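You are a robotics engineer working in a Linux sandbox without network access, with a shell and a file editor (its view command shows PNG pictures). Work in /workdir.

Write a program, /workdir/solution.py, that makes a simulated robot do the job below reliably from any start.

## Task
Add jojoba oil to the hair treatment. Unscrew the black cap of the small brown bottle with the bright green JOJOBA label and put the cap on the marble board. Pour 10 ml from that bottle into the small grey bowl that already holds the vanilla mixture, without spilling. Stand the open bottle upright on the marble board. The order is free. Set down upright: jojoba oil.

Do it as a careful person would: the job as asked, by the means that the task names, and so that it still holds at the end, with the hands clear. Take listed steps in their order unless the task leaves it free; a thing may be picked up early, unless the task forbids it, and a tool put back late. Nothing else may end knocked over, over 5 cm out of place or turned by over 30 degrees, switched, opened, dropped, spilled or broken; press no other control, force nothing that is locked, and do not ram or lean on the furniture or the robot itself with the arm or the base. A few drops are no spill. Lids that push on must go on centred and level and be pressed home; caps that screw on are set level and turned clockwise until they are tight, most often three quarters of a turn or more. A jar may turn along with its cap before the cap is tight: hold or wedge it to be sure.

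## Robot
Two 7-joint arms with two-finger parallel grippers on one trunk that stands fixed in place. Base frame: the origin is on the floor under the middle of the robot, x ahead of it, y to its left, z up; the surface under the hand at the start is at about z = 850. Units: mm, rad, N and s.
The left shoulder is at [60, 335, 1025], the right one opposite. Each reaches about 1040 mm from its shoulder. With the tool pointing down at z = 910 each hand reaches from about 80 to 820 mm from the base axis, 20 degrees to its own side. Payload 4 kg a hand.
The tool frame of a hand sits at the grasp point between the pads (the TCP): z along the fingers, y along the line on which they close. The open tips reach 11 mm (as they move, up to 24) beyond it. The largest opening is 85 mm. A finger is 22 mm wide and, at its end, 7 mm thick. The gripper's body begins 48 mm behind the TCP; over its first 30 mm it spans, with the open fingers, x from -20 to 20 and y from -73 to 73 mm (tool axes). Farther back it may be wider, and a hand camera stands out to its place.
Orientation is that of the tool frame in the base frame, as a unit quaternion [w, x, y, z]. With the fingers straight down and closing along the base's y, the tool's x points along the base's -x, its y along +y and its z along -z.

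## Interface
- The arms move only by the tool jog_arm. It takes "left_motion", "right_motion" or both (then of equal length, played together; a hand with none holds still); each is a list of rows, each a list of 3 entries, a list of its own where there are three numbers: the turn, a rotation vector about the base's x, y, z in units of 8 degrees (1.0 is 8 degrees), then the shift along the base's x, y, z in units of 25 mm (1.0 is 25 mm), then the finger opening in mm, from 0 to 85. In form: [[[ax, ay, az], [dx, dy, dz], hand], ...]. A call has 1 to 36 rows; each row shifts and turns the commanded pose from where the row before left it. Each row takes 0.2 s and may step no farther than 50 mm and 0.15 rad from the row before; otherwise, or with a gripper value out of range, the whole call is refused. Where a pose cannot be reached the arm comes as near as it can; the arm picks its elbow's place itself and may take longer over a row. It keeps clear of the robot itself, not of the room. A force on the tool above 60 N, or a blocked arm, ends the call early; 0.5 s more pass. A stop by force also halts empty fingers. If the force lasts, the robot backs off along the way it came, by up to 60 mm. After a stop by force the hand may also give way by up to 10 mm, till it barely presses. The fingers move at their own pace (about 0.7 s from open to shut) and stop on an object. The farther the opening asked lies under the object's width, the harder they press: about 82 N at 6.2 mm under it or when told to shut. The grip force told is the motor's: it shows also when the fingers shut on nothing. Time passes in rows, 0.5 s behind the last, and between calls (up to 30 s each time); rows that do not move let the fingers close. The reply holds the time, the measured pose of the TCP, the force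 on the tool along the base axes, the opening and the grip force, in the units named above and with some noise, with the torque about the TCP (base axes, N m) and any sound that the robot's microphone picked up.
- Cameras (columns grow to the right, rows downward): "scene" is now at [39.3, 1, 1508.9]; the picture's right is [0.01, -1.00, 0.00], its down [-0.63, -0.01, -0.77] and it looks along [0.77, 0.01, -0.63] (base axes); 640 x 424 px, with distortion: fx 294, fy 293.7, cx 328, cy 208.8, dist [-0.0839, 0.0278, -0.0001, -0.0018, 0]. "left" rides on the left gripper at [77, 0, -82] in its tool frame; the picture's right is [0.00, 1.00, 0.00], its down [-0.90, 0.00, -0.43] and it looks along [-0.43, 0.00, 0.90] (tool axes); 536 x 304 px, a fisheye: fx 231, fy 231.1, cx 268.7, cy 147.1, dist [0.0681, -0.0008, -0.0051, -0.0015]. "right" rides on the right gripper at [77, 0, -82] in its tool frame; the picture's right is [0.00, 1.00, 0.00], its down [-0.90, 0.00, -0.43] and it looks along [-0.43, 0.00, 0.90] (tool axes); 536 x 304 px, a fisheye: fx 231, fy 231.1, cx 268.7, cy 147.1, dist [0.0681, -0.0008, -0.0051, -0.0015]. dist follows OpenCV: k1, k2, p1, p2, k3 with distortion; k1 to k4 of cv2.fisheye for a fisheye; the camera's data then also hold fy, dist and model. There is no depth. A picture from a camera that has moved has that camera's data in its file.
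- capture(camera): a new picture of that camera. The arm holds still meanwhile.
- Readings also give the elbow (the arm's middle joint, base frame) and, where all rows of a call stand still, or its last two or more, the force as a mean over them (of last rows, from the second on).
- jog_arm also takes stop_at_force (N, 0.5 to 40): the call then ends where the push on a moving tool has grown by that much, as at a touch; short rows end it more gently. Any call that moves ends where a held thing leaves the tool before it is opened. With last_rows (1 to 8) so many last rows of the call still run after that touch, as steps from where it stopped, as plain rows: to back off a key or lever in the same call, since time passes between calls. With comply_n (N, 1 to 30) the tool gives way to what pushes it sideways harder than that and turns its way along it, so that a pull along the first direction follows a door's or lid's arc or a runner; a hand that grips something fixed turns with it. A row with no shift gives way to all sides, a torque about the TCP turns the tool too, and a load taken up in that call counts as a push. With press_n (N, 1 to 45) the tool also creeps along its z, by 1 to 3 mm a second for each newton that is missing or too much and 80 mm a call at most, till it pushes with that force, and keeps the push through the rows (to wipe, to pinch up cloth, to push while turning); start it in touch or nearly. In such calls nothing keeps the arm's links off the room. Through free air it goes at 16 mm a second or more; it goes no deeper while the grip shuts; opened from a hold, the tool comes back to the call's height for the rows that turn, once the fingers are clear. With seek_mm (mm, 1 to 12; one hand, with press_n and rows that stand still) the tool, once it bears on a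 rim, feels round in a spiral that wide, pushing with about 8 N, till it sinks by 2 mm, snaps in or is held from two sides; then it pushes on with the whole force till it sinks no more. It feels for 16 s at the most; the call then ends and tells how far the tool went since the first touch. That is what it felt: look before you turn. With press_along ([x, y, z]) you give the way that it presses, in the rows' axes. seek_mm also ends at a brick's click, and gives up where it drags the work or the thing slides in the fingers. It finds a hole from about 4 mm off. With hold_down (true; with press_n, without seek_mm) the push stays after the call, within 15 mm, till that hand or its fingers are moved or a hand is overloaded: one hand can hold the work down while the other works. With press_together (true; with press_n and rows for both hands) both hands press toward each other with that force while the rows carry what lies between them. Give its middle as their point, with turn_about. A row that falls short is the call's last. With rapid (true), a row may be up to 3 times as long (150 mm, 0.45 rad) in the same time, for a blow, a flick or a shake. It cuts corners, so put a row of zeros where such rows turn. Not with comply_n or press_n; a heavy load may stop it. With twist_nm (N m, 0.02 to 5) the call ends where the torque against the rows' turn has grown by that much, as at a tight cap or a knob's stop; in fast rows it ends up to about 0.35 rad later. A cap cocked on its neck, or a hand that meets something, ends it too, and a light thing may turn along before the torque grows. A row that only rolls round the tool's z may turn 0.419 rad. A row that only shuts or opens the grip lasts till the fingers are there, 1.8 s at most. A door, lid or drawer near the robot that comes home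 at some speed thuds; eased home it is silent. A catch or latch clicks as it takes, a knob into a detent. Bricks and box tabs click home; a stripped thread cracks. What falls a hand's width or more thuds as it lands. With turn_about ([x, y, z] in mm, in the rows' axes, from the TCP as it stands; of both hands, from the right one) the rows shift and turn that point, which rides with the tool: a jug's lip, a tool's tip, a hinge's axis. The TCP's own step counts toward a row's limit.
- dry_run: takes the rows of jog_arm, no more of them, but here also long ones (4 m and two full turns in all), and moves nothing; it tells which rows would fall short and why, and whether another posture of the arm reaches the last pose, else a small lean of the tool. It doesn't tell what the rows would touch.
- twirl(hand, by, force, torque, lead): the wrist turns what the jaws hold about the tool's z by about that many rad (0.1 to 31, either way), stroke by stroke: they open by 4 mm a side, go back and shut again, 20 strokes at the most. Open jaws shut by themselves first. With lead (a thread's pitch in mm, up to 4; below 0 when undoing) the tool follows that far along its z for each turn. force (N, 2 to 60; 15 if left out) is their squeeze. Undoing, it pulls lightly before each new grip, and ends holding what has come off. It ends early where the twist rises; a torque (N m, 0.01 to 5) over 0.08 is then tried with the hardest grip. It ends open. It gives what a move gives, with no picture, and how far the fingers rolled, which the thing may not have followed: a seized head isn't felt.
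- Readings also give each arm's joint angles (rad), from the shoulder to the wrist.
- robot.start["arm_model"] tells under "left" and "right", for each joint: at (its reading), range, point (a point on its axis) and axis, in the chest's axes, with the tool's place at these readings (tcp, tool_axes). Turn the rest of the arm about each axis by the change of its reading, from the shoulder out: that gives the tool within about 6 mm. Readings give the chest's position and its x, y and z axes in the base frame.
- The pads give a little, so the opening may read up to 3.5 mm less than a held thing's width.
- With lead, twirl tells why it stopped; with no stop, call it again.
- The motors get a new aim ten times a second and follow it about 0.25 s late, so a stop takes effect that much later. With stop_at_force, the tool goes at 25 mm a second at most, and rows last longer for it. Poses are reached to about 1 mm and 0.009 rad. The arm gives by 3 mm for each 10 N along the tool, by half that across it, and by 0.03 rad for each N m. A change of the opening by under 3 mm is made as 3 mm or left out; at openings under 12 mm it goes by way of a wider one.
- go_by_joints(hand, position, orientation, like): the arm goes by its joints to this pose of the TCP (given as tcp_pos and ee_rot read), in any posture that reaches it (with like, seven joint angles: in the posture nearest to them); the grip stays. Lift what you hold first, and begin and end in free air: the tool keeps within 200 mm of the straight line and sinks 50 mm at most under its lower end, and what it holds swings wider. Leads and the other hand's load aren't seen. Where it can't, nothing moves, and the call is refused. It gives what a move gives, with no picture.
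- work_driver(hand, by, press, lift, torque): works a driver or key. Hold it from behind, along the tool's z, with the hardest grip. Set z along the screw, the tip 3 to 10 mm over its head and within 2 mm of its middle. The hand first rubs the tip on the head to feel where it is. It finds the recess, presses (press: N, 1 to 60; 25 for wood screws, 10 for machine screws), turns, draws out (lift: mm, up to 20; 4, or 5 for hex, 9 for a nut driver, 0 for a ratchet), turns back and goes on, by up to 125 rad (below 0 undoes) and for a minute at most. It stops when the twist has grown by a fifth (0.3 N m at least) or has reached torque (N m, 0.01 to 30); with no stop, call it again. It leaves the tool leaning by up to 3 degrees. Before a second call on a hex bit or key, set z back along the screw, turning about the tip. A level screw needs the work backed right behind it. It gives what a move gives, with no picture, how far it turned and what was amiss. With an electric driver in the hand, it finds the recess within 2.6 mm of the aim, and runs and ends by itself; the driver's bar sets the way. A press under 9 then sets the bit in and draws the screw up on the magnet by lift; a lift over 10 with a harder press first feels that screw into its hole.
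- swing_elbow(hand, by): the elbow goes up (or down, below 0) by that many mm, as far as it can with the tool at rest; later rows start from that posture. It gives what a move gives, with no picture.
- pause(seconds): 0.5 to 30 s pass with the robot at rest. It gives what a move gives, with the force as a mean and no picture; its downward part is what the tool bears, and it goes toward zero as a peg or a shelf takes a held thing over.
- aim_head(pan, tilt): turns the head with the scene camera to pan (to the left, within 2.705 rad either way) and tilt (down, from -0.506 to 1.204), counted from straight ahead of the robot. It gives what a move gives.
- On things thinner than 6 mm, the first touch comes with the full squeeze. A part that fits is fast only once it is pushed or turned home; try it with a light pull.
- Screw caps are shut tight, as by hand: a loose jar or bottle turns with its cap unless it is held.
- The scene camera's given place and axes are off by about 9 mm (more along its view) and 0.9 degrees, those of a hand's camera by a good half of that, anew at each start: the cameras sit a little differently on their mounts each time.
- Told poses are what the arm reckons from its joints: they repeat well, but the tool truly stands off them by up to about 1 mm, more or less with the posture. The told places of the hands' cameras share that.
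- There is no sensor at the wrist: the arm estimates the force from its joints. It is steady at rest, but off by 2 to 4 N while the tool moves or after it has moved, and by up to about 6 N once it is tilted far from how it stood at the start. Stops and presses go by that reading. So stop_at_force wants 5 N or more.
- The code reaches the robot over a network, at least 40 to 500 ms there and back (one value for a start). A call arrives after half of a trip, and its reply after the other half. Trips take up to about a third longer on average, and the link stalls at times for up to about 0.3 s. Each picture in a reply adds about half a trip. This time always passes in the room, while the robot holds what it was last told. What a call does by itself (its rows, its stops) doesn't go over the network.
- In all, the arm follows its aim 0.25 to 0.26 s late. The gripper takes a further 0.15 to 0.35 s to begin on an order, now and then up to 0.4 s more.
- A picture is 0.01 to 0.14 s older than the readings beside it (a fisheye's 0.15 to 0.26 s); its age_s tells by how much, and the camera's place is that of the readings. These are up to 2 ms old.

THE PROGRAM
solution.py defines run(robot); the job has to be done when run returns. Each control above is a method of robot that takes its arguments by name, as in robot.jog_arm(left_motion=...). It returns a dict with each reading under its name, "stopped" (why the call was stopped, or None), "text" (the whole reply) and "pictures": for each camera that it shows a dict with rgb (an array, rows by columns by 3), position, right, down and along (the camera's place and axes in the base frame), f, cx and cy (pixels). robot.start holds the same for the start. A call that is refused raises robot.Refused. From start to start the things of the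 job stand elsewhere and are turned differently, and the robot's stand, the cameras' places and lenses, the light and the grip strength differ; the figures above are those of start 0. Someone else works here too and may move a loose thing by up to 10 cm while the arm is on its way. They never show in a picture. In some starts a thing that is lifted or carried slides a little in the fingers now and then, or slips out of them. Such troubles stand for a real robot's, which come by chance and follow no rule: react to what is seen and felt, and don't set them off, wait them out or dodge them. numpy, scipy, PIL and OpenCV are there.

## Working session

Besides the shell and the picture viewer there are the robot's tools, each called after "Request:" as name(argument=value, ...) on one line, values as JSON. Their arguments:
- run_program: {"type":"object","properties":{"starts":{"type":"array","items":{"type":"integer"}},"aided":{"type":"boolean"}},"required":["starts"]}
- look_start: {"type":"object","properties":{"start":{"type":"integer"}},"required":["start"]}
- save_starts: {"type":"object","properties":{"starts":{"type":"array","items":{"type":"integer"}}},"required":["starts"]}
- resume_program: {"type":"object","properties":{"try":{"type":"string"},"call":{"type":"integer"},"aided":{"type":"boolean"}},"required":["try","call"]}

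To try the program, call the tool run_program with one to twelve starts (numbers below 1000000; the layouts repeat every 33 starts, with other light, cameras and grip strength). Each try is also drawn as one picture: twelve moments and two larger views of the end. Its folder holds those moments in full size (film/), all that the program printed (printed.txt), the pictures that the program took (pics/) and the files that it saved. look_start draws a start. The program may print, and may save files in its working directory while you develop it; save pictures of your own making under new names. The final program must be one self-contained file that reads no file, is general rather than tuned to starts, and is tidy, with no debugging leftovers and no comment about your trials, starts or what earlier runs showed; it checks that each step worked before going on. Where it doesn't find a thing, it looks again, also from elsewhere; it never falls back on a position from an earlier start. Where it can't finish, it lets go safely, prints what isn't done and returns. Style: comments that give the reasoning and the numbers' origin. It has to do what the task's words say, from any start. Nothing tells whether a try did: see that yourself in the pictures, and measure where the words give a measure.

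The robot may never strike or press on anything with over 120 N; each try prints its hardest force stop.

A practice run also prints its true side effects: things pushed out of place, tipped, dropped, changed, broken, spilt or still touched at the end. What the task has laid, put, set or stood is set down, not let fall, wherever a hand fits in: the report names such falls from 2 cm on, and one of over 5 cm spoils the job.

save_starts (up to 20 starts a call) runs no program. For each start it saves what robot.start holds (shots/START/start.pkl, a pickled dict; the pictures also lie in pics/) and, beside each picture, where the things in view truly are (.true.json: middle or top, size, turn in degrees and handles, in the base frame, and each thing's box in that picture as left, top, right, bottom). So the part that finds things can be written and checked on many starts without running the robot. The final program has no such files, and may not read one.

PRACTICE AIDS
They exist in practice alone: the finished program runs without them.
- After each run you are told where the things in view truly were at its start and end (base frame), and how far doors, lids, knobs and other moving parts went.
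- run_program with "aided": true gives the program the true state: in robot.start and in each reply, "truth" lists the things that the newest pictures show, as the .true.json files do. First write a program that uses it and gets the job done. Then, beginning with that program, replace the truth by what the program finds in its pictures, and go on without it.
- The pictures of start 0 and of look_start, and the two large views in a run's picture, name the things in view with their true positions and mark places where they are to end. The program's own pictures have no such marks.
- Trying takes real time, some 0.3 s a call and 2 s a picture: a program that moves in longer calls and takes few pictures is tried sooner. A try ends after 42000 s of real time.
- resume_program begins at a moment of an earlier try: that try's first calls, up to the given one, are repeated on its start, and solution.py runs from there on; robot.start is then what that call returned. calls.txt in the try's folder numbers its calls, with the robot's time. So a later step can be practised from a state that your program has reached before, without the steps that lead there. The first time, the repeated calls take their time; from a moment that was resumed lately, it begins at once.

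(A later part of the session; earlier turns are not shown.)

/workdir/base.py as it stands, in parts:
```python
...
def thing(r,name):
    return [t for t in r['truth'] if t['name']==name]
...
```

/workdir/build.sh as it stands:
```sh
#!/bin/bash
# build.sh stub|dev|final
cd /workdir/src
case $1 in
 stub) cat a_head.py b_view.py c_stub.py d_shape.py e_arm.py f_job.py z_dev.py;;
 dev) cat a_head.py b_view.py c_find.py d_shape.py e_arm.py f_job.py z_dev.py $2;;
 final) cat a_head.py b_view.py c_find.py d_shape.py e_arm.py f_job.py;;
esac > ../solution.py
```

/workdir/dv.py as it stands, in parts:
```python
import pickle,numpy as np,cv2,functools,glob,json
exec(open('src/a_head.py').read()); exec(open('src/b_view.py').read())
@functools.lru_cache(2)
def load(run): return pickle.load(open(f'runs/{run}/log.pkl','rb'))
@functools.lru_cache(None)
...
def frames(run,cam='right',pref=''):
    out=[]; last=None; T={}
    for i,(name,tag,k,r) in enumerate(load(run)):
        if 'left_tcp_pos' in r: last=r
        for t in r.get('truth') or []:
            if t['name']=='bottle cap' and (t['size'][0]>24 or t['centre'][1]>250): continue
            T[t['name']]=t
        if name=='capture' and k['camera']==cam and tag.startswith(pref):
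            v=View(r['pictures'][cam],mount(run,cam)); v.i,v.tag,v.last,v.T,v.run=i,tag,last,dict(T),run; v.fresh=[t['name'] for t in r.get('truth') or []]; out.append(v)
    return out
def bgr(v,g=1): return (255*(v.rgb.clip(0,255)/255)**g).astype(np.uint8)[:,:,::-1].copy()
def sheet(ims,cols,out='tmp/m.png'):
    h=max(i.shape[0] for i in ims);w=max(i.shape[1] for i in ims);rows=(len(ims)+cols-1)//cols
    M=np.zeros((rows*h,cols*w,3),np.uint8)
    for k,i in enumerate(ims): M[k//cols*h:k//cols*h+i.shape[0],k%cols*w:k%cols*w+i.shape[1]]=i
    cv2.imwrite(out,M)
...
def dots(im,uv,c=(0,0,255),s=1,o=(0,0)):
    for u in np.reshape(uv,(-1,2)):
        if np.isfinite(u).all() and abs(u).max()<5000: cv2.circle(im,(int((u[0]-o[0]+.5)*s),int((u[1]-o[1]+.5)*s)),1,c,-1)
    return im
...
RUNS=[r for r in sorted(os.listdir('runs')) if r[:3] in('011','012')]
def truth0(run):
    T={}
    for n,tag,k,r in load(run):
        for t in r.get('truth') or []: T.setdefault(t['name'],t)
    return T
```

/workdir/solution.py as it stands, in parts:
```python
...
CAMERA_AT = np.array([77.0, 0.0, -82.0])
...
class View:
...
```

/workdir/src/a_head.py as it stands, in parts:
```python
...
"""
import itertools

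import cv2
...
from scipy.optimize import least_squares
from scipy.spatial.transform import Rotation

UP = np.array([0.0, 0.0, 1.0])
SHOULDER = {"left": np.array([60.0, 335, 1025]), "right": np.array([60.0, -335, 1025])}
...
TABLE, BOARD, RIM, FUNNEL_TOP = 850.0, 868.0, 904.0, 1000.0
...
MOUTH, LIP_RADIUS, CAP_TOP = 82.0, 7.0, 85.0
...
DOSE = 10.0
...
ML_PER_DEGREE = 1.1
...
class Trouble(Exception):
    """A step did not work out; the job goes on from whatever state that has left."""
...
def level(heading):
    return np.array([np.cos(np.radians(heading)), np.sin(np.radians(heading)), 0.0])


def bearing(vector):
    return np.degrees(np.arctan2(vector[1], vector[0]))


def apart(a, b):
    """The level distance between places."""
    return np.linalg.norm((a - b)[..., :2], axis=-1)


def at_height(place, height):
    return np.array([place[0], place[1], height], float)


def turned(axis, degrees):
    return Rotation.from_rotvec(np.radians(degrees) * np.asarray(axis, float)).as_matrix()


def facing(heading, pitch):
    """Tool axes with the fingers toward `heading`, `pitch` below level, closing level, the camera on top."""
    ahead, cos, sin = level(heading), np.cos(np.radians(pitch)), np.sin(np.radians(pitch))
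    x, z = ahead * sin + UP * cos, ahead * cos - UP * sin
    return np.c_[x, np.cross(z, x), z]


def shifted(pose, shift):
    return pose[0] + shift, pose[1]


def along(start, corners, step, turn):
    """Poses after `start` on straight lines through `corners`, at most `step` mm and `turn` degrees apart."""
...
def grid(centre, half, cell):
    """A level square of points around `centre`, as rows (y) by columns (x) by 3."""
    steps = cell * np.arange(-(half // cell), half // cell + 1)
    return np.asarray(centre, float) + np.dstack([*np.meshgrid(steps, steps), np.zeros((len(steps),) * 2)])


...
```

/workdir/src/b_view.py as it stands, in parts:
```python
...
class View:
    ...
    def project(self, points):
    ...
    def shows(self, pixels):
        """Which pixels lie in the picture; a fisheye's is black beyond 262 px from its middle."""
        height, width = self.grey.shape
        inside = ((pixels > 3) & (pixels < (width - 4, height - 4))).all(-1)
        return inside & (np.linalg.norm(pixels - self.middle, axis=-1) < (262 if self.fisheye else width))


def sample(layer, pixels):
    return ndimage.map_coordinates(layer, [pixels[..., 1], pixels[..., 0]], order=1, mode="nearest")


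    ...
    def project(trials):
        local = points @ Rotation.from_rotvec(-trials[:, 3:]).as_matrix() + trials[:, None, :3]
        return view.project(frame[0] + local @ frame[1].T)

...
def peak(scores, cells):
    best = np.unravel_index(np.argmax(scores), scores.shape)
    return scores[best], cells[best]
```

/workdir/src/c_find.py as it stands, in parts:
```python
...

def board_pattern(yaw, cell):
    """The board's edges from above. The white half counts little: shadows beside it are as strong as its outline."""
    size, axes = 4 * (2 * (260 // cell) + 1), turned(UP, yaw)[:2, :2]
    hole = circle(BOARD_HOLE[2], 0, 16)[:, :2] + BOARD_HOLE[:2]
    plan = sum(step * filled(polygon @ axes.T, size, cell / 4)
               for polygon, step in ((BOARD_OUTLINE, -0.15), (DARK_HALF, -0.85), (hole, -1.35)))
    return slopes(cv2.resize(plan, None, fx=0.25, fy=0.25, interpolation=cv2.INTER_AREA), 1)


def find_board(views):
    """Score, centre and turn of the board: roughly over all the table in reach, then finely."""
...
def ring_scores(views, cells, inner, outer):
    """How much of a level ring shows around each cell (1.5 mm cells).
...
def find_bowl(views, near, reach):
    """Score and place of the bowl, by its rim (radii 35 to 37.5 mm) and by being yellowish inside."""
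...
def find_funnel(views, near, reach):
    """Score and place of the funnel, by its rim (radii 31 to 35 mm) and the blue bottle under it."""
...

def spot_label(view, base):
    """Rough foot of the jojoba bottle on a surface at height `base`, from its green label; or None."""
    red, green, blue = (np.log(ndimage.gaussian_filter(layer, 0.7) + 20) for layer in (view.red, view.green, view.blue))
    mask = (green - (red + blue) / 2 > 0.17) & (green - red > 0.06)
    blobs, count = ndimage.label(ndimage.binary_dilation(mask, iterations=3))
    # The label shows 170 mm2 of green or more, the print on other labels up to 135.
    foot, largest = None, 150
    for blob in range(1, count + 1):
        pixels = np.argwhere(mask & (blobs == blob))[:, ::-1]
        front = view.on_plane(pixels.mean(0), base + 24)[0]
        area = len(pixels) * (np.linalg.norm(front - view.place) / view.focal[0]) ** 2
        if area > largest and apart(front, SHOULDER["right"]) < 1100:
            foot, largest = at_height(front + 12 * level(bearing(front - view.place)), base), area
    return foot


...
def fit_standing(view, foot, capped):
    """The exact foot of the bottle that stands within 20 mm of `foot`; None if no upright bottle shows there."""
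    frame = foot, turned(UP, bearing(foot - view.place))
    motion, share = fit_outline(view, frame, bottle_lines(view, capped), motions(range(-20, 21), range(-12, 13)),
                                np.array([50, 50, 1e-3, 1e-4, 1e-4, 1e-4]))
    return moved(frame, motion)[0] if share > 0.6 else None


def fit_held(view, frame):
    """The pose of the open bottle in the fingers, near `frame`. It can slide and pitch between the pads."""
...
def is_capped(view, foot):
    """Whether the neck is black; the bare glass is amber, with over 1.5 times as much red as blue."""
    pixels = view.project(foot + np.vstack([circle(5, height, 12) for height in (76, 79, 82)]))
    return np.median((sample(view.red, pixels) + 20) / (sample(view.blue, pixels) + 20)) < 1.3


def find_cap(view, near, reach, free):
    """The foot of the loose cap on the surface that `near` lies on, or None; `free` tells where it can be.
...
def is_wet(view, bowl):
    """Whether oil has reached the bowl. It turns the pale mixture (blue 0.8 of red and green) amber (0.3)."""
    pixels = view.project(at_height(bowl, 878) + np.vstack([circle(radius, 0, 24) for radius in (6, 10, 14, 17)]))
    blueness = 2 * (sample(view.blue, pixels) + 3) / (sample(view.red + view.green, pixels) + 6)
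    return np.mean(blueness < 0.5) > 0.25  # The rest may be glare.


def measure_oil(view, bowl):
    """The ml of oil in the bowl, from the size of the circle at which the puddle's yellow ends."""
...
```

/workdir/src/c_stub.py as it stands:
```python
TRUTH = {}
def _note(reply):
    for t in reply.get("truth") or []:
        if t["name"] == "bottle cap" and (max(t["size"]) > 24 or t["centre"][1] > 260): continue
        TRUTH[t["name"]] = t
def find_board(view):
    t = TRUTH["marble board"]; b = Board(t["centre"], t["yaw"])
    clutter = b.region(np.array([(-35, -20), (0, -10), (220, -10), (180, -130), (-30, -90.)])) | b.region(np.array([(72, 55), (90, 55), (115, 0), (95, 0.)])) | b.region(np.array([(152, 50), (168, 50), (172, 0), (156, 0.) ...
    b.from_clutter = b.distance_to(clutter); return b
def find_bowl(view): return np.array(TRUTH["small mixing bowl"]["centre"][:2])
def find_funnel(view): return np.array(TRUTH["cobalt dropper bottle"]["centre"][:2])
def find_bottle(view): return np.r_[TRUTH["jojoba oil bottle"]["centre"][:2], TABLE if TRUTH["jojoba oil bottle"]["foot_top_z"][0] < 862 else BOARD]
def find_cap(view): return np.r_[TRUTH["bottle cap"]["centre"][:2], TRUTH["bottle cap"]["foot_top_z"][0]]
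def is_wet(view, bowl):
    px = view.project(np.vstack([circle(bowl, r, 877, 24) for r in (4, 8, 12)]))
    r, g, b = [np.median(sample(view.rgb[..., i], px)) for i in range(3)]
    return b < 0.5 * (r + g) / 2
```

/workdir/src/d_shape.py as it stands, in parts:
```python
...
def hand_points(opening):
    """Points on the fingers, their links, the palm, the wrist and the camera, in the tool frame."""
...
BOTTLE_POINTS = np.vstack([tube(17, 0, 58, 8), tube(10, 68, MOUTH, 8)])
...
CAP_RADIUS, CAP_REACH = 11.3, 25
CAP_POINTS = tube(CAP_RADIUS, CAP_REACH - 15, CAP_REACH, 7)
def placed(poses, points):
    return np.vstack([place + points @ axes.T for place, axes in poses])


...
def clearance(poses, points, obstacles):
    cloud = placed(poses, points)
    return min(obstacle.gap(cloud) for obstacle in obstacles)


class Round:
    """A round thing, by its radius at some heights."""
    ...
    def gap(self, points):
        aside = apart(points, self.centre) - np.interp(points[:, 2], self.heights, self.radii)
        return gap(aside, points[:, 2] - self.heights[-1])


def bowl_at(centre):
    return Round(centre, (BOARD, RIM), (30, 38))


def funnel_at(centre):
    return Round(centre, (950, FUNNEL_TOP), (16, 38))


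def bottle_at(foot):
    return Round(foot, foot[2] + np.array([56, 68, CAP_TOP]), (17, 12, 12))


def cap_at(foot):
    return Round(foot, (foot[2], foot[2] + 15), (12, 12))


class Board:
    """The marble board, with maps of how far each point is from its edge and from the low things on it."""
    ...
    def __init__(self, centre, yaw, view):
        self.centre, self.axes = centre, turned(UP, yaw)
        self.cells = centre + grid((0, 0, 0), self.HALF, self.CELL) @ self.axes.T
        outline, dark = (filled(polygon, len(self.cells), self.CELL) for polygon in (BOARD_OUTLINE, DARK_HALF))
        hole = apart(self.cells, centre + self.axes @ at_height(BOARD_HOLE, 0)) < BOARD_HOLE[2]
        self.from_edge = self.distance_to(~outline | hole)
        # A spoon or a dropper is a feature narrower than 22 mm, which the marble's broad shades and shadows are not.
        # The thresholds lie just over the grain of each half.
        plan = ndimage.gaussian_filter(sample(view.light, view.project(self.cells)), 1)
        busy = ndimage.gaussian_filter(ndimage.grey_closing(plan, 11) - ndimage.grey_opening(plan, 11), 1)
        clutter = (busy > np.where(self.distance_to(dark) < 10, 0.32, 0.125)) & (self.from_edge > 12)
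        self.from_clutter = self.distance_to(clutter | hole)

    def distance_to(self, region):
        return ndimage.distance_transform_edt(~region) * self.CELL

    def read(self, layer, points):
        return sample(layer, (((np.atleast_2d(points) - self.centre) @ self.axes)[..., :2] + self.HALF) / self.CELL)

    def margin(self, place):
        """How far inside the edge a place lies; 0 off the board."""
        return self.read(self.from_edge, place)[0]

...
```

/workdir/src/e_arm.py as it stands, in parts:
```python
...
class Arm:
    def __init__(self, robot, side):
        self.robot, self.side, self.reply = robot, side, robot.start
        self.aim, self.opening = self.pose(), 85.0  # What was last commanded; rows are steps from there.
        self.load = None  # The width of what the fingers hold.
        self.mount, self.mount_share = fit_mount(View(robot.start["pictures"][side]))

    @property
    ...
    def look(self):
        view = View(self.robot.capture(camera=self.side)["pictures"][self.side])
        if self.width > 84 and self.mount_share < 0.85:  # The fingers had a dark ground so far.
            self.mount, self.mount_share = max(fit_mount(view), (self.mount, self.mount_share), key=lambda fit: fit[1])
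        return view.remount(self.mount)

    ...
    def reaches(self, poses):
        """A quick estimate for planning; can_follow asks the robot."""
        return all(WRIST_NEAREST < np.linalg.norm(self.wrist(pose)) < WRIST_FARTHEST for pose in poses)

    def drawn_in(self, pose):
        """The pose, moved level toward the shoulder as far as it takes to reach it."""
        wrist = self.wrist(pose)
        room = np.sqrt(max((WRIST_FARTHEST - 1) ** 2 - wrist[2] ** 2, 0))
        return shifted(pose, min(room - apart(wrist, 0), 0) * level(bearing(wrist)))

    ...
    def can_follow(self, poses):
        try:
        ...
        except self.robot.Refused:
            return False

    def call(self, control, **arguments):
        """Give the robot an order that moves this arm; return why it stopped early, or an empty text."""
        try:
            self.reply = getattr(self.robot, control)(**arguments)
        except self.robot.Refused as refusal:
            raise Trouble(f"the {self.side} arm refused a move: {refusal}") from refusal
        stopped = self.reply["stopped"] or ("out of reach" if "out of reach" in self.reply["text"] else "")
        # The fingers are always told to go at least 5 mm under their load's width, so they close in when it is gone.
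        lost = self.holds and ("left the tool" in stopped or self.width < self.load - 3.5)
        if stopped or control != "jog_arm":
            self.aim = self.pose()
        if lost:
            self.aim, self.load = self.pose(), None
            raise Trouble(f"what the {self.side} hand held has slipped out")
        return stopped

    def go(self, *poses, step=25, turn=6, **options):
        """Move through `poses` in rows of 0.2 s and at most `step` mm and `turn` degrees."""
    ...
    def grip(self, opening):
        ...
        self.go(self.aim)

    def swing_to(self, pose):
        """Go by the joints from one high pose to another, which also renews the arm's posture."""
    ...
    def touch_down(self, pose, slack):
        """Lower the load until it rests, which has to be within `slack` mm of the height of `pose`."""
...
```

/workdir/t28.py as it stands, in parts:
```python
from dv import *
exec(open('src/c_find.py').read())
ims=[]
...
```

```bash
cd /workdir; python --version; rm src/c_stub.py; cat > src/f_job.py <<'EOF'


# ------------------------------------------------------------------------------------------------------------ the job

# The right hand in the frame of the bottle's foot (x is the hand's heading). The pads take the straight part of the
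# glass; pointing 20 degrees down keeps the wrist above the things on the board.
SIDE_GRIP = 34 * UP - 8 * facing(0, 20)[:, 2], facing(0, 20)
# Each hand waits on its own side, out of the other's way. From OVERVIEW the right one sees all the table in reach.
REST = {"left": (np.array([430.0, 360, 1150]), facing(-50, 90)), "right": (np.array([430.0, -400, 1150]), facing(0, 45))}
OVERVIEW = np.array([500.0, -170, 1200]), facing(0, 45)
HIGH = FUNNEL_TOP + 110  # A swing by the joints may sink by 50 mm, and the fingers reach 24 mm farther down.
ASIDES = (-30, 10, -60, 40)  # The sides to look from, counted from the line of the shoulder to the thing.
TILTS = np.array([0, 15, 30, 45, 55, 65, 75, 85, 95, 105.0])


class Pour:
    """A way to pour: the bottle leans to one `side` of the hand's heading and turns about its lip, over the bowl."""

    def __init__(self, job, heading, side, heights):
        self.job, self.bowl, self.heading, self.side, self.heights = job, job.bowl, heading, side, heights
        # With the bottle upright the wrist bends by 55 degrees at most; the rest of the heading comes with the tilt.
        straight = bearing(self.bowl - SHOULDER["right"])
        self.first_heading = np.clip(heading, straight - 55, straight + 55)

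    def pose(self, tilt, height=None):
        """The hand's pose with the lip at `height` over the rim, 8 mm short of the middle as the stream curves."""
        height = np.interp(tilt, TILTS, self.heights) if height is None else height
        heading = np.interp(tilt, (0, 55), (self.first_heading, self.heading))
        toward = level(heading + self.side)
        tilted = turned(np.cross(UP, toward), tilt)
        lip = at_height(self.bowl, RIM + height) - 8 * toward
        return self.job.holding(lip - tilted @ (MOUTH * UP + LIP_RADIUS * toward), heading, tilted)

    def raise_over(self, obstacles, points, room, below_tilt, step):
        """Raise the lip until hand and bottle keep `room` mm from the obstacles; it never climbs as the tilt grows."""
        for index in np.flatnonzero(TILTS < below_tilt):
            for self.heights[index] in self.heights[index] + np.arange(0, 160, step):
                if clearance([self.pose(TILTS[index])], points, obstacles) >= room:
                    break
        self.heights = np.maximum.accumulate(self.heights[::-1])[::-1]


class Job:
    def __init__(self, robot):
        self.left, self.right = Arm(robot, "left"), Arm(robot, "right")
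        self.board = self.bowl = self.funnel = None
        self.bottle = self.cap = None  # Where each was seen to stand; None while it is held or has to be looked for.
        self.home = None  # The bottle's foot and the hand's heading when it was first taken.
        self.grip = SIDE_GRIP
        self.tried = []  # Spots of the board where something has been lowered.
        self.opened, self.poured = False, None
        self.tilt, self.end_tilt = 55.0, None  # The steepest tilt so far, and the one that gives the dose.
        labels = (spot_label(View(picture), TABLE) for picture in robot.start["pictures"].values())
        self.right.clue = next((foot for foot in labels if foot is not None), at_height(OVERVIEW[0], TABLE))

    # Planning

    def holding(self, foot, heading, tilted=np.eye(3)):
        axes = tilted @ turned(UP, heading)
        return foot + axes @ self.grip[0], axes @ self.grip[1]

    def held_bottle(self):
        place, axes = self.right.pose()
        return place - axes @ self.grip[1].T @ self.grip[0], axes @ self.grip[1].T

    def note_grip(self, foot, axes):
        self.grip = (self.right.pose()[0] - foot) @ axes, axes.T @ self.right.pose()[1]

    def points(self, arm):
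        if not arm.holds:
            return hand_points(arm.opening)
        load = CAP_POINTS if arm is self.left else (BOTTLE_POINTS - self.grip[0]) @ self.grip[1]
        return np.vstack([hand_points(arm.load), load])

    def tall_things(self):
        return [bowl_at(self.bowl), funnel_at(self.funnel)] + ([] if self.bottle is None else [bottle_at(self.bottle)])

    def obstacles(self, arm):
        other = self.right if arm is self.left else self.left
        return [self.board, Cloud(placed([other.pose()], self.points(other))), *self.tall_things()]

    def on_board(self, foot):
        return foot is not None and self.board.margin(foot) > 10

    def free_spots(self):
        taken = self.tried + ([] if self.cap is None else [self.cap])
        return [spot for spot in self.board.spots() if all(apart(spot[0], other) > 50 for other in taken)]

    def route(self, arm, end):
        """Up, across and down to `end`: the lowest such way with 15 mm to spare, since a load may slip; or None."""
        points, things, rises = self.points(arm), self.obstacles(arm), range(0, 221, 20)
        at_ends = clearance([arm.aim, end], points, things)
        for first, last in sorted(itertools.product(rises, rises), key=sum):
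            way = [arm.drawn_in(shifted(arm.aim, first * UP)), arm.drawn_in(shifted(end, last * UP)), end]
            if placed(way[:2], points)[:, 2].min() < BOARD + 38:  # Above anything that lies about, seen or not.
                continue
            across, steep = along(way[0], way[1:2], 15, 4), along(arm.aim, way[:1], 15, 4) + along(way[1], [end], 15, 4)
            if (arm.reaches(across) and clearance([way[0], *across], points, things) >= 15
                    and clearance(steep, points, things) >= min(at_ends - 2, 10)):
                return way
        return None

    def choose(self, arm, plans):
        """The best feasible one of `plans` (merit, poses, label): its label, and the way to the first of its poses."""
        plans = sorted(plans, key=lambda plan: -plan[0])
        for _, poses, label in plans[:6] + plans[6::max(len(plans) // 12, 1)]:  # Neighbours tend to fail alike.
            way = self.route(arm, poses[0])
            if way and arm.can_follow(way + poses[1:]):
                return label, way
        raise Trouble(f"there is no clear way for the {arm.side} hand")

    def cap_plans(self, spots, asides, rise):
        """Poses of the left hand with the cap at one of `spots`. It leans only where it can't reach upright."""
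        points, things = hand_points(50), self.obstacles(self.left)
        for (spot, merit), pitch, aside in itertools.product(spots, (90, 80, 70, 62, 56, 50, 46), asides):
            axes = facing(bearing(spot - SHOULDER["left"]) + aside, pitch)
            pose = spot - CAP_REACH * axes[:, 2] + CAP_RADIUS * np.cos(np.radians(pitch)) * UP, axes
            if self.left.reaches([pose, shifted(pose, 40 * UP)]) and (room := clearance([pose], points, things)) > 3:
                above = self.left.drawn_in(shifted(pose, rise * UP))
                yield min(room, 25) + 0.3 * pitch + merit - 0.05 * abs(aside), [above, pose], (spot, pose)

    def bottle_plans(self):
        points, opened, things = self.points(self.right), hand_points(60), self.obstacles(self.right)
        for (spot, safety), aside in itertools.product(self.free_spots(), range(-75, 76, 15)):
            heading = bearing(spot - SHOULDER["right"]) + aside
            pose = self.holding(spot, heading)
            if self.right.reaches([pose, shifted(pose, 100 * UP)]):
                room = min(clearance([pose], points, things), clearance([pose], opened, things))
                if room > 3:
                    merit = min(room, 22) + 0.15 * safety - 0.05 * abs(aside)
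                    yield merit, [shifted(pose, 40 * UP), pose], (spot, heading)

    def pour_plans(self):
        """Leaning 65 degrees off the heading is mostly a roll of the wrist and keeps the bowl in the camera's view."""
        points, funnel = self.points(self.right), [funnel_at(self.funnel)]
        low_things = Round(self.bowl, (BOARD, BOARD + 29), (1000, 1000))
        for side in (65, -65):
            lowest = Pour(self, 0, side, np.full(len(TILTS), 20.0))
            lowest.raise_over([bowl_at(self.bowl), low_things], points, 7, below_tilt=180, step=2)
            straight = bearing(self.bowl - SHOULDER["right"]) - bearing(lowest.pose(88)[1][:, 2])
            for aside in range(-80, 81, 5):
                pour = Pour(self, straight + aside, side, lowest.heights.copy())
                pour.raise_over(funnel, points, 20, below_tilt=55, step=10)
                poses = [pour.pose(tilt) for tilt in range(0, 106, 5)]
                if self.right.reaches(poses) and (room := clearance(poses, points, funnel)) >= 8:
                    merit = min(room, 35) - 0.15 * abs(aside) - 0.05 * pour.heights[0]
                    yield merit, [pour.pose(tilt) for tilt in TILTS], pour

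    # Looking

    def view_of(self, target, aside):
        """A picture from 430 mm off and 55 degrees up, with `target` above the middle, clear of the fingers."""
        heading = bearing(target - SHOULDER["right"]) + aside
        camera = at_height(target, BOARD) - 430 * facing(heading, 55)[:, 2]
        with contextlib.suppress(Trouble):  # If the arm can't get there, the next side may do.
            self.right.swing_to((camera - facing(heading, 44) @ CAMERA_AT, facing(heading, 44)))
        return self.right.look()

    def see_bottle(self, view):
        foot = spot_label(view, BOARD)
        if not self.on_board(foot):
            foot = spot_label(view, TABLE)
        if foot is None:
            return None
        self.right.clue = foot
        return fit_standing(view, foot, not self.opened)

    def see_cap(self, view):
        """The loose cap: close to where it left the fingers, else as far off as it may have rolled."""
        def possible(cells):
            on_board = self.board.read(self.board.from_edge, cells) > 0
            bare = on_board & (self.board.read(self.board.from_clutter, cells) > 6) if base == BOARD else ~on_board
            return bare & ~np.any([thing.hides(view.place, cells) for thing in self.tall_things()], 0)

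        for reach, base in itertools.product((35, 220), (BOARD, TABLE)):
            foot = find_cap(view, at_height(self.left.clue, base), reach, possible)
            if foot is not None:
                return foot
        return None

    def follow_things(self, view):
        """Keep up with a bowl or funnel that someone has moved; return whether the bowl shows."""
        bowl, funnel = follow(find_bowl, view, self.bowl), follow(find_funnel, view, self.funnel)
        if bowl is not None and apart(bowl, self.bowl) > 15:
            score, centre, yaw = find_board([view])
            if score > BOARD_SHOWS and apart(centre, self.board.centre) < 130:
                self.board.put(centre, yaw)
        self.bowl = self.bowl if bowl is None else bowl
        self.funnel = self.funnel if funnel is None or apart(funnel, self.funnel) < 15 else funnel
        return bowl is not None

    def watch_bottle(self):
        """A picture of the held bottle. The fit is good to 1 mm, so an end that is 2.5 mm off has slid."""
        view, frame, ends = self.right.look(), self.held_bottle(), np.outer((0, MOUTH), UP)
        seen = fit_held(view, frame)
        if seen is not None and np.linalg.norm(placed([seen], ends) - placed([frame], ends), axis=1).max() > 2.5:
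            self.note_grip(*seen)
        return view

    # Steps

    def survey(self):
        """Find the board and what stands on it, in two views at a time."""
        self.left.swing_to(REST["left"])
        self.right.swing_to(OVERVIEW)
        views = [self.right.look()]
        centre = find_board(views)[1]
        for aside in ASIDES:
            target, views = centre, [views[-1], self.view_of(centre, aside)]
            board_score, centre, yaw = find_board(views)
            bowl_score, self.bowl = find_bowl(views, centre, 220)
            funnel_score, self.funnel = find_funnel(views, centre, 220)
            found = board_score > BOARD_SHOWS and apart(centre, target) < 100 and bowl_score > RING_SHOWS
            if found and (funnel_score > RING_SHOWS or aside == ASIDES[-1]):
                self.board = Board(centre, yaw, views[-1])
                return
        raise Trouble("the marble board with the bowl does not show")

    def locate_bottle(self):
        for aside in ASIDES:
            self.bottle = self.see_bottle(self.view_of(self.right.clue, aside))
            if self.bottle is not None:
                return
        raise Trouble("no upright jojoba bottle shows")

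    def locate_cap(self):
        for aside in ASIDES:
            self.cap = self.see_cap(self.view_of(self.left.clue, aside))
            if self.cap is not None:
                return
        raise Trouble("the cap does not show")

    def take_bottle(self):
        """Close in from behind, looking on the way. The first stop is above a bottle that was moved meanwhile."""
        def approach():
            grasp, stops = self.holding(foot, heading), ((200, 90), (90, 70), (20, 70), (0, 0))
            return [shifted(grasp, rise * UP - back * level(heading)) for rise, back in stops]

        right, foot, self.bottle, self.grip = self.right, self.bottle, None, SIDE_GRIP
        for aside in (-30, -15, -40, 0, -55, 15, 30, 45):
            heading = bearing(foot - SHOULDER["right"]) + aside
            far, *way = approach()
            if right.reaches(way) and clearance(along(far, way, 20, 5), hand_points(85), self.obstacles(right)) >= 15:
                right.swing_to(far)
                if right.can_follow(way):
                    break
        else:
            raise Trouble("there is no clear way to the bottle")
        for stop in (1, 2):
            right.go(approach()[stop])
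            was, foot = foot, self.see_bottle(right.look())
            if foot is None or apart(foot, was) > 20:
                raise Trouble("the bottle is no longer at its place")
        right.go(approach()[3], step=12)
        right.grip(0)
        if not 29 < right.width < 37:  # The glass is 33 mm across, and the pads give.
            raise Trouble("the bottle is not in the fingers")
        right.load, self.home = right.width, self.home or (foot, heading)
        foot = fit_standing(right.look(), foot, not self.opened)
        if foot is not None:
            self.note_grip(foot, turned(UP, heading))

    def unscrew(self):
        """The right hand holds the bottle still on the table. The left one, turned away from it, works the cap."""
        left, (foot, frame) = self.left, self.held_bottle()
        axes = facing(bearing(frame[:, 0]) - 50, 90)
        left.opening = 40
        left.go((foot + 200 * UP, axes), step=40)
        left.go((foot + (CAP_TOP + 10) * UP, axes), step=15)
        for _ in range(12):
            # One twirl is kept to 100 degrees, or the left camera would swing round into the right hand.
            if "come off" in left.call("twirl", hand="left", by=-1.75, lead=-3, force=30, torque=1.5):
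                break
            left.grip(34)
            left.go((left.aim[0], axes), turn=22)
        else:
            raise Trouble("the cap does not come off")
        left.load, left.opening, self.opened = 2 * CAP_RADIUS, 2 * CAP_RADIUS - 5, True
        left.go(shifted(left.aim, 35 * UP), step=8)
        left.go((left.aim[0], axes), turn=10)

    def put_cap(self):
        left = self.left
        spots = [(spot, 0.3 * safety - 0.03 * apart(spot, left.aim[0])) for spot, safety in self.free_spots()]
        (spot, pose), way = self.choose(left, self.cap_plans(spots, (0, -30, 30), rise=40))
        left.go(*way)
        self.tried.append(spot)
        left.touch_down(pose, slack=10)
        left.grip(50)
        self.withdraw(left)

    def take_cap(self):
        """Pick up a cap that has slipped out of the fingers."""
        left, cap, self.cap = self.left, self.cap, None
        left.clue = cap
        self.right.swing_to(REST["right"])
        (_, pose), way = self.choose(left, self.cap_plans([(cap, 0)], range(-90, 91, 15), rise=100))
        left.go(*way)
        seen = self.see_cap(left.look())
        if seen is None or apart(seen, cap) > 20:
            raise Trouble("the cap is no longer at its place")
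        pose = shifted(pose, seen - cap + UP)  # The tips stay 2 mm off the surface.
        left.opening = 50
        left.go(shifted(pose, 35 * UP))
        left.go(pose, step=6)
        left.grip(0)
        if not 12 < left.width < 28:  # On its side it may be held by its ends, 15 mm apart.
            raise Trouble("the cap is not in the fingers")
        left.load = left.width
        left.go(shifted(pose, 40 * UP), step=8)

    def pour(self):
        right, view = self.right, self.watch_bottle()
        if self.cap is None and is_capped(view, self.held_bottle()[0]):
            self.opened = False
            raise Trouble("the cap has dropped back on the bottle")
        pour, way = self.choose(right, self.pour_plans())
        right.go(way[0], step=10)
        right.go(*way[1:], step=20, turn=4)
        self.watch_bottle()
        try:
            self.sight_bowl(pour)
            self.dose(pour)
        finally:
            if right.holds:
                self.tilt_to(pour, 0, turn=4)

    def tilt_to(self, pour, tilt, turn, wait=0):
        """Tilt at `turn` degrees a row, stand still for `wait` rows, and look."""
        now = np.degrees(np.arccos(min(self.held_bottle()[1][2, 2], 1)))
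        tilts = [*np.linspace(now, tilt, int(abs(tilt - now) // 8) + 2)[1:], *[tilt] * wait]
        self.right.go(*map(pour.pose, tilts), step=15, turn=turn)
        return self.watch_bottle()

    def sight_bowl(self, pour):
        """At 45 degrees the oil is still in the bottle, and the camera looks past the neck into the bowl."""
        view, farther = self.tilt_to(pour, 45, turn=4), [100 * UP, 100 * UP - 100 * level(pour.heading)]
        while not self.follow_things(view):
            if not farther:
                raise Trouble("the bowl does not show")
            self.right.go(self.right.drawn_in(shifted(pour.pose(45), farther.pop(0))), step=15)
            view = self.right.look()
        if apart(self.bowl, pour.bowl) > 15:
            raise Trouble("the bowl has been moved")
        pour.bowl = self.bowl

    def dose(self, pour):
        """Feel for the tilt at which the oil starts to run, which depends on the filling, and go on from there."""
        while self.end_tilt is None:
            # The bottle's shoulder holds the oil back until near level, so that is where the steps are finest.
            self.tilt += 5 if self.tilt < 70 else 2.5 if self.tilt < 77 else 1
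            if self.tilt > TILTS[-1]:
                raise Trouble("no oil runs out")
            view = self.tilt_to(pour, self.tilt, turn=2, wait=4)
            if is_wet(view, self.bowl):
                self.end_tilt = self.tilt + (DOSE - measure_oil(view, self.bowl)) / ML_PER_DEGREE
        for _ in range(3):
            self.tilt_to(pour, self.tilt, turn=2)
            while self.tilt < min(self.end_tilt, TILTS[-1]):
                # Half a degree a second keeps the stream thin; it takes 3 s to die away.
                self.tilt = min(self.tilt + 3, self.end_tilt)
                self.tilt_to(pour, self.tilt, turn=0.1, wait=15 * (self.tilt == self.end_tilt))
            amount = measure_oil(self.tilt_to(pour, 55, turn=3, wait=10), self.bowl)
            if amount > DOSE - 1.5:  # The puddle tells the amount to about 1 ml.
                break
            self.end_tilt += (DOSE - amount) / ML_PER_DEGREE
        self.poured = amount

    def put_bottle(self):
        right = self.right
        (spot, heading), way = self.choose(right, self.bottle_plans())
        right.go(*way, step=20, turn=4)
        self.watch_bottle()
        self.tried.append(spot)
        right.touch_down(self.holding(spot, heading), slack=6)
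        right.grip(60)
        self.rise(right)

    def set_aside(self, arm):
        """The last resort: the bottle goes back to where it stood, the cap on the table beside that."""
        foot, heading = self.home
        beside = foot + 90 * level(90) + CAP_REACH * UP, REST["left"][1]
        way = self.route(arm, shifted(beside if arm is self.left else self.holding(foot, heading), 30 * UP))
        if way:
            arm.go(*way, step=20, turn=4)

    def rise(self, arm):
        """Take an opened hand up out of the things, straight or first back, whichever has more room."""
        def crowding(way):
            return sum(max(15 - clearance([pose], points, things), 0) ** 2 for pose in along(arm.aim, way, 10, 5))

        points, things, axes = self.points(arm), self.obstacles(arm), arm.aim[1]
        behind = -level(bearing(axes[:, 0] + axes[:, 2]))
        firsts = [arm.aim[0] + up * UP + back * behind for up, back in ((60, 0), (30, 50), (50, 100))]
        first, top = min(([arm.drawn_in((place, axes)), arm.drawn_in((at_height(place, max(place[2], HIGH)), axes))]
                          for place in firsts), key=crowding)
        arm.go(first, step=10)
        arm.go(top)
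        arm.grip(85)

    def withdraw(self, arm):
        """Let go safely and return to rest. What is still between the fingers is first lowered until it bears."""
        if arm.width > arm.opening + 3:
            arm.load = None
            for _ in range(2):
                arm.go((at_height(arm.aim[0], TABLE + 20), arm.aim[1]), step=2, stop_at_force=6)
        if arm.opening < 50:
            arm.grip(np.clip(arm.width + 28, 50, 85))
        if arm.aim[0][2] < HIGH - 10 or arm.opening < 85:
            self.rise(arm)
            if arm is self.left and self.opened and self.cap is None:
                view = arm.look()
                self.follow_things(view)
                self.cap = self.see_cap(view)
        arm.swing_to(REST[arm.side])

    def next_step(self):
        if self.board is None:
            return self.survey
        if self.left.holds:
            return self.put_cap
        if self.right.holds:
            return self.unscrew if not self.opened else self.pour if self.poured is None else self.put_bottle
        if self.bottle is None:
            return self.locate_bottle
        if self.poured is None or not self.on_board(self.bottle):
            return self.take_bottle
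        if self.cap is None:
            return self.locate_cap
        # A cap that came to the board by a fall is taken up again and set down properly.
        if not self.on_board(self.cap) or self.left.clue[2] > BOARD + CAP_REACH + 20:
            return self.take_cap
        return None

    def undone(self):
        parts = {"unscrew the cap": self.opened, "put the cap on the board": self.on_board(self.cap),
                 f"pour {DOSE:.0f} ml": self.poured is not None and abs(self.poured - DOSE) < 2.5,
                 "stand the bottle on the board": self.on_board(self.bottle)}
        return [part for part, done in parts.items() if not done]


def attempt(step, *arguments):
    try:
        step(*arguments)
    except Trouble as trouble:
        print(f"{step.__name__}: {trouble}")
        return False
    return True


def run(robot):
    job, tries = Job(robot), collections.Counter()
    arms = job.left, job.right
    while (step := job.next_step()) and tries[step] < 5:
        tries[step] += 1
        if not attempt(step):
            for arm in arms:
                if not arm.holds and not attempt(job.withdraw, arm):
                    attempt(job.withdraw, arm)
    for arm in arms:
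        if arm.holds:
            attempt(job.set_aside, arm)
            attempt(job.withdraw, arm)
    if job.poured is not None:
        print(f"The puddle shows {job.poured:.1f} ml of oil.")
    print("Not done, or not seen to be: " + ", ".join(job.undone()) + "." if job.undone() else "All is done.")
EOF
python - <<'EOF'
import re
def sub(f,a,b):
    s=open(f).read(); assert s.count(a)==1,(f,a,s.count(a)); open(f,'w').write(s.replace(a,b))
sub('src/a_head.py','import itertools\n','import collections\nimport contextlib\nimport itertools\n')
sub('src/a_head.py','from scipy.spatial.transform','from scipy.spatial import KDTree\nfrom scipy.spatial.transform')
sub('src/c_find.py','def board_pattern(','''# Scores from which the board and a rim count as seen. Other things reach about 0.35 and 0.4 in two views.
BOARD_SHOWS, RING_SHOWS = 0.38, 0.45


def board_pattern(''')
sub('src/c_find.py','def spot_label(','''def follow(find, view, place):
    """Where a round thing is now: at `place` if it shows there, else where it shows beyond doubt; or None."""
    for reach, enough in ((12, RING_SHOWS), (130, RING_SHOWS + 0.2)):
        score, found = find([view], place, reach)
        if score > enough:
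            return found
    return None


def spot_label(''')
sub('src/d_shape.py','''        return gap(aside, points[:, 2] - self.heights[-1])

''','''        return gap(aside, points[:, 2] - self.heights[-1])

    def hides(self, eye, points):
        """Which of the points lie at or behind the thing as seen from `eye`."""
        shares = [(height - points[..., 2:]) / (eye[2] - points[..., 2:])
                  for height in np.linspace(self.heights[-1], points[..., 2].min(), 8)]
        return np.any([apart(points + (eye - points) * share, self.centre) < max(self.radii) + 4 for share in shares], 0)


class Cloud:
    """A thing given by points on its surface, which may come 8 mm nearer between them."""

    def __init__(self, points):
        self.tree = KDTree(points)

    def gap(self, points):
        return self.tree.query(points, distance_upper_bound=50)[0].min() - 8

''')
sub('src/d_shape.py','''def cap_at(foot):
    return Round(foot, (foot[2], foot[2] + 15), (12, 12))


''','')
sub('src/d_shape.py','''        self.centre, self.axes = centre, turned(UP, yaw)
        self.cells = centre + grid((0, 0, 0), self.HALF, self.CELL) @ self.axes.T
''','''        self.put(centre, yaw)
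''')
sub('src/d_shape.py','''    def distance_to(self''','''    def put(self, centre, yaw):
        self.centre, self.axes = centre, turned(UP, yaw)
        self.cells = centre + grid((0, 0, 0), self.HALF, self.CELL) @ self.axes.T

    def distance_to(self''')
sub('src/e_arm.py','''        self.load = None  # The width of what the fingers hold.
''','''        self.load = None  # The width of what the fingers hold.
        self.clue = None  # Where the thing that this hand deals with was last seen or held.
''')
sub('src/e_arm.py','''        if stopped or control != "jog_arm":
''','''        if self.holds:
            self.clue = self.pose()[0]
        if stopped or control != "jog_arm":
''')
EOF
./build.sh final; python -m pyflakes solution.py 2>/dev/null; python -c "import ast;ast.parse(open('solution.py').read())"; awk 'length>120' solution.py; wc solution.py; cp old/src_stub/../../solution.py /dev/null
```

```text
Python 3.13.15
    step = sample(yellow, view.project(centres + inner[:, seen])) - sample(yellow, view.project(centres + outer[:, seen]))
        return np.any([apart(points + (eye - points) * share, self.centre) < max(self.radii) + 4 for share in shares], 0)
REST = {"left": (np.array([430.0, 360, 1150]), facing(-50, 90)), "right": (np.array([430.0, -400, 1150]), facing(0, 45))}
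 1104  6963 55666 solution.py
```

```bash
cd /workdir; ls src; wc src/*; grep -n "class Cloud\|def follow\|def hides\|self.clue\|def put(" solution.py
```

```text
a_head.py
b_view.py
c_find.py
d_shape.py
e_arm.py
f_job.py
z_dev.py
  110   668  4816 src/a_head.py
  139   905  7243 src/b_view.py
  152  1201  8434 src/c_find.py
  126   722  5659 src/d_shape.py
  111   649  5551 src/e_arm.py
  466  2818 23963 src/f_job.py
   31   220  1875 src/z_dev.py
 1135  7183 57541 total
309:def follow(find, view, place):
458:    def hides(self, eye, points):
465:class Cloud:
503:    def put(self, centre, yaw):
543:        self.clue = None  # Where the thing that this hand deals with was last seen or held.
598:            self.clue = self.pose()[0]
819:    def follow_things(self, view):
```

```bash
cd /workdir; python - <<'EOF'
s=open('dv.py').read()
s=s.replace("exec(open('src/a_head.py').read()); exec(open('src/b_view.py').read())","for _f in 'a_head b_view c_find d_shape e_arm f_job'.split(): exec(compile(open(f'src/{_f}.py').read(),_f,'exec'))\ndef toolpose(r,h):\n    w,x,y,z=r[h+'_ee_rot']; return np.array(r[h+'_tcp_pos'],float),Rotation.from_quat([x,y,z,w]).as_matrix()")
s=s.replace("v.fresh=","v.tool=toolpose(last,cam) if cam!='scene' else None; v.fresh=")
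s=s.replace("def load(run)","def load(run_)").replace("runs/{run}/log.pkl","runs/{run_}/log.pkl")
open('dv.py','w').write(s)
EOF
cat > t31.py <<'EOF'
from dv import *
import collections
r='012_start0'
print([(v.i,v.tag) for v in frames(r)]); print([(v.i,v.tag) for v in frames(r,'left')]); print(truth0(r).keys()); print(truth0(r)['small mixing bowl'],truth0(r)['marble board'])
EOF
python t31.py
```

```text
[(4, 'survey:381'), (6, 'survey:385'), (9, 'take_bottle:398'), (11, 'take_bottle:401'), (13, 'take_bottle:405'), (15, 'take_bottle:410'), (33, 'unscrew:429'), (46, 'pour:493'), (48, 'pour:495'), (50, 'pour:497'), (53, 'pour:502'), (56, 'pour:502'), (59, 'pour:502'), (62, 'pour:502'), (65, 'pour:502'), (68, 'pour:502'), (71, 'pour:502'), (74, 'pour:502'), (77, 'pour:502'), (80, 'pour:502'), (83, 'pour:502'), (86, 'pour:502'), (89, 'pour:502'), (92, 'pour:502'), (95, 'pour:502'), (98, 'pour:502'), (101, 'pour:502'), (103, 'pour:510'), (105, 'pour:512'), (108, 'put_bottle:535'), (114, 'put_bottle:539'), (116, '')]
[(36, 'put_cap:452'), (42, 'put_cap:460')]
dict_keys(['jojoba oil bottle', 'marble board', 'small mixing bowl', 'bottle cap', 'funnel', 'left table drawer', 'vanilla extract bottle', 'cobalt dropper bottle', 'left bulb wall of the serum bottle', 'rosemary oil bottle', 'right bulb wall of the serum bottle', 'peppermint oil bottle', 'dropper', 'right bulb wall of the blue bottle', 'tablespoon measure', 'teaspoon measure', 'comb', 'hairbrush', 'left bulb wall of the blue bottle', 'right table drawer', 'half-teaspoon measure'])
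{'name': 'small mixing bowl', 'centre': [728.0, -178.0, 886.0], 'size': [75.0, 73.0, 36.0], 'yaw': -102.0, 'tilt': 0, 'foot_top_z': [868.0, 904.0]} {'name': 'marble board', 'centre': [781.0, -185.0, 859.0], 'size': [462.0, 289.0, 18.0], 'yaw': -102.0, 'tilt': 0, 'foot_top_z': [850.0, 868.0]}
```

```bash
cd /workdir; cat > t32.py <<'EOF'
# untested finders on runs 011/012
from dv import *
def tilt_of(v):
    return None
for r in RUNS:
    T=truth0(r); F=frames(r); B=T['marble board']; bc=at_height(B['centre'],BOARD)
    bowl=at_height(T['small mixing bowl']['centre'],RIM-1); fun=bc+turned(UP,B['yaw'])@[101.1,-91.4,0]
    sv=[v for v in F if v.tag.startswith('survey')]
    s1,b=find_bowl(sv,bc,220); s2,f=find_funnel(sv,bc,220)
    # false peaks
    cells=grid(at_height(bc,FUNNEL_TOP-1),265,1.5)
    line=f'{r[2:]:11} bowl {s1:.2f} {apart(b,bowl):.0f} fun {s2:.2f} {apart(f,fun):.0f}'
    L=[v for v in frames(r,'left') if v.tag.startswith('put_cap')]
    if len(L)>1:
        v=L[1]; s1,b=find_bowl([v],bowl,130); s2,f=find_funnel([v],fun,130)
        line+=f' |L bowl {s1:.2f} {apart(b,bowl):.0f} fun {s2:.2f} {apart(f,fun):.0f}'
    P=[v for v in F if v.tag.startswith('pour')]
    if len(P)>3:
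        v=P[2]; s1,b=find_bowl([v],bowl,130); s0,b0=find_bowl([v],bowl,12); s2,f=find_funnel([v],fun,130)
        line+=f' |P bowl {s1:.2f} {apart(b,bowl):.0f} fun {s2:.2f} {apart(f,fun):.0f}'
        line+=' wet '+''.join('W' if is_wet(v,b0) else '.' for v in P[2:-1])
        w=[v for v in P[2:-1] if is_wet(v,b0)]
        line+=f' oil {measure_oil(w[0],b0):.1f} {measure_oil(w[1],b0):.1f} end {measure_oil(P[-3],b0):.1f} calm {measure_oil(P[-2],b0):.1f}'
    print(line)
EOF
python t32.py
```

```text
1_start1    bowl 0.84 4 fun 0.76 3 |L bowl 0.36 3 fun 0.18 122 |P bowl 0.77 2 fun 0.72 4 wet ............WWWWWWWW oil 0.0 2.0 end 10.2 calm 10.0
1_start12   bowl 0.82 2 fun 0.42 1 |L bowl 0.69 0 fun 0.47 4
1_start14   bowl 0.84 5 fun 0.78 5 |L bowl 0.85 3 fun 0.87 5 |P bowl 0.79 2 fun 0.30 14 wet ...........WWWWWWWW oil 0.4 1.0 end 9.8 calm 9.4
2_start0    bowl 0.75 1 fun 0.85 2 |L bowl 0.84 3 fun 0.96 2 |P bowl 0.81 0 fun 0.30 101 wet ...........WWWWWWWW oil 0.4 2.6 end 7.4 calm 10.8
2_start10   bowl 0.83 3 fun 0.78 2 |L bowl 0.83 2 fun 0.77 2 |P bowl 0.73 2 fun 0.30 9 wet ..........WWWWWWWW oil 0.0 1.4 end 9.8 calm 9.8
2_start12   bowl 0.83 2 fun 0.43 1 |L bowl 0.23 112 fun 0.00 115 |P bowl 0.71 2 fun 0.30 74 wet ..........WWWWWWWW oil 0.0 1.0 end 9.0 calm 8.4
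2_start13   bowl 0.82 3 fun 0.32 5
2_start2    bowl 0.87 3 fun 0.77 5 |L bowl 0.90 0 fun 0.85 2 |P bowl 0.73 2 fun 0.30 3 wet ..........WWWWWWWW oil 0.0 2.0 end 10.0 calm 10.2
2_start3    bowl 0.83 4 fun 0.86 2 |L bowl 0.23 114 fun 0.00 108 |P bowl 0.83 2 fun 0.55 5 wet ...........WWWWWWWW oil 0.8 3.0 end 11.4 calm 10.8
2_start4    bowl 0.86 2 fun 0.84 4 |L bowl 0.27 6 fun 0.08 127 |P bowl 0.74 3 fun 0.87 11 wet ..........WWWWWWWW oil 0.0 1.4 end 10.0 calm 10.2
2_start5    bowl 0.87 3 fun 0.77 4 |L bowl 0.88 2 fun 0.78 3 |P bowl 0.78 0 fun 0.30 124 wet ...........WWWWWWWW oil 0.2 2.0 end 10.8 calm 10.8
2_start6    bowl 0.81 4 fun 0.79 5 |L bowl 0.89 8 fun 0.88 10 |P bowl 0.83 2 fun 0.30 5 wet ...........WWWWWWWW oil 0.8 1.8 end 7.4 calm 10.4
2_start7    bowl 0.82 2 fun 0.98 1 |L bowl 0.90 5 fun 0.30 41 |P bowl 0.80 2 fun 0.30 109 wet ..........WWWWWWWW oil 0.2 0.8 end 9.6 calm 10.4
2_start8    bowl 0.79 5 fun 0.83 4 |L bowl 0.86 5 fun 0.93 5 |P bowl 0.83 3 fun 0.30 20 wet ...........WWWWWWWW oil 1.0 2.4 end 11.2 calm 12.0
2_start9    bowl 0.86 2 fun 0.84 3
```

```bash
cd /workdir; cat > t33.py <<'EOF'
from dv import *
ims=[]
for r in ('012_start12','012_start13','012_start0'):
    T=truth0(r); F=frames(r); B=T['marble board']; bc=at_height(B['centre'],BOARD)
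    fun=bc+turned(UP,B['yaw'])@[101.1,-91.4,0]
    for v in [v for v in F if v.tag.startswith('survey')]:
        im=bgr(v); dots(im,v.project(np.array([at_height(fun,FUNNEL_TOP-d) for d in (90,105,120)])))
        cells=grid(at_height(fun,FUNNEL_TOP-1),60,1.5)
        print(r,peak(ring_scores([v],cells,31,35.5),cells)[0].round(2),[round(float(sample((v.blue+20)/(v.green+20),v.project(at_height(fun,FUNNEL_TOP-d)[None]))[0]),2) for d in (60,75,90,105,120)],apart(v.place,fun).round())
        ims.append(label(im,r))
sheet(ims,2)
EOF
python t33.py
```

```text
012_start12 0.48 [1.09, 1.06, 1.03, 1.04, 1.43] 140.0
012_start12 0.47 [1.0, 1.07, 1.07, 1.03, 1.09] 107.0
012_start13 0.3 [0.99, 1.02, 1.0, 0.99, 1.01] 159.0
012_start13 0.52 [1.01, 1.07, 1.05, 1.05, 1.02] 94.0
012_start0 0.86 [1.0, 1.58, 2.78, 2.02, 1.37] 199.0
012_start0 0.59 [1.23, 1.2, 1.08, 1.05, 1.03] 69.0
```

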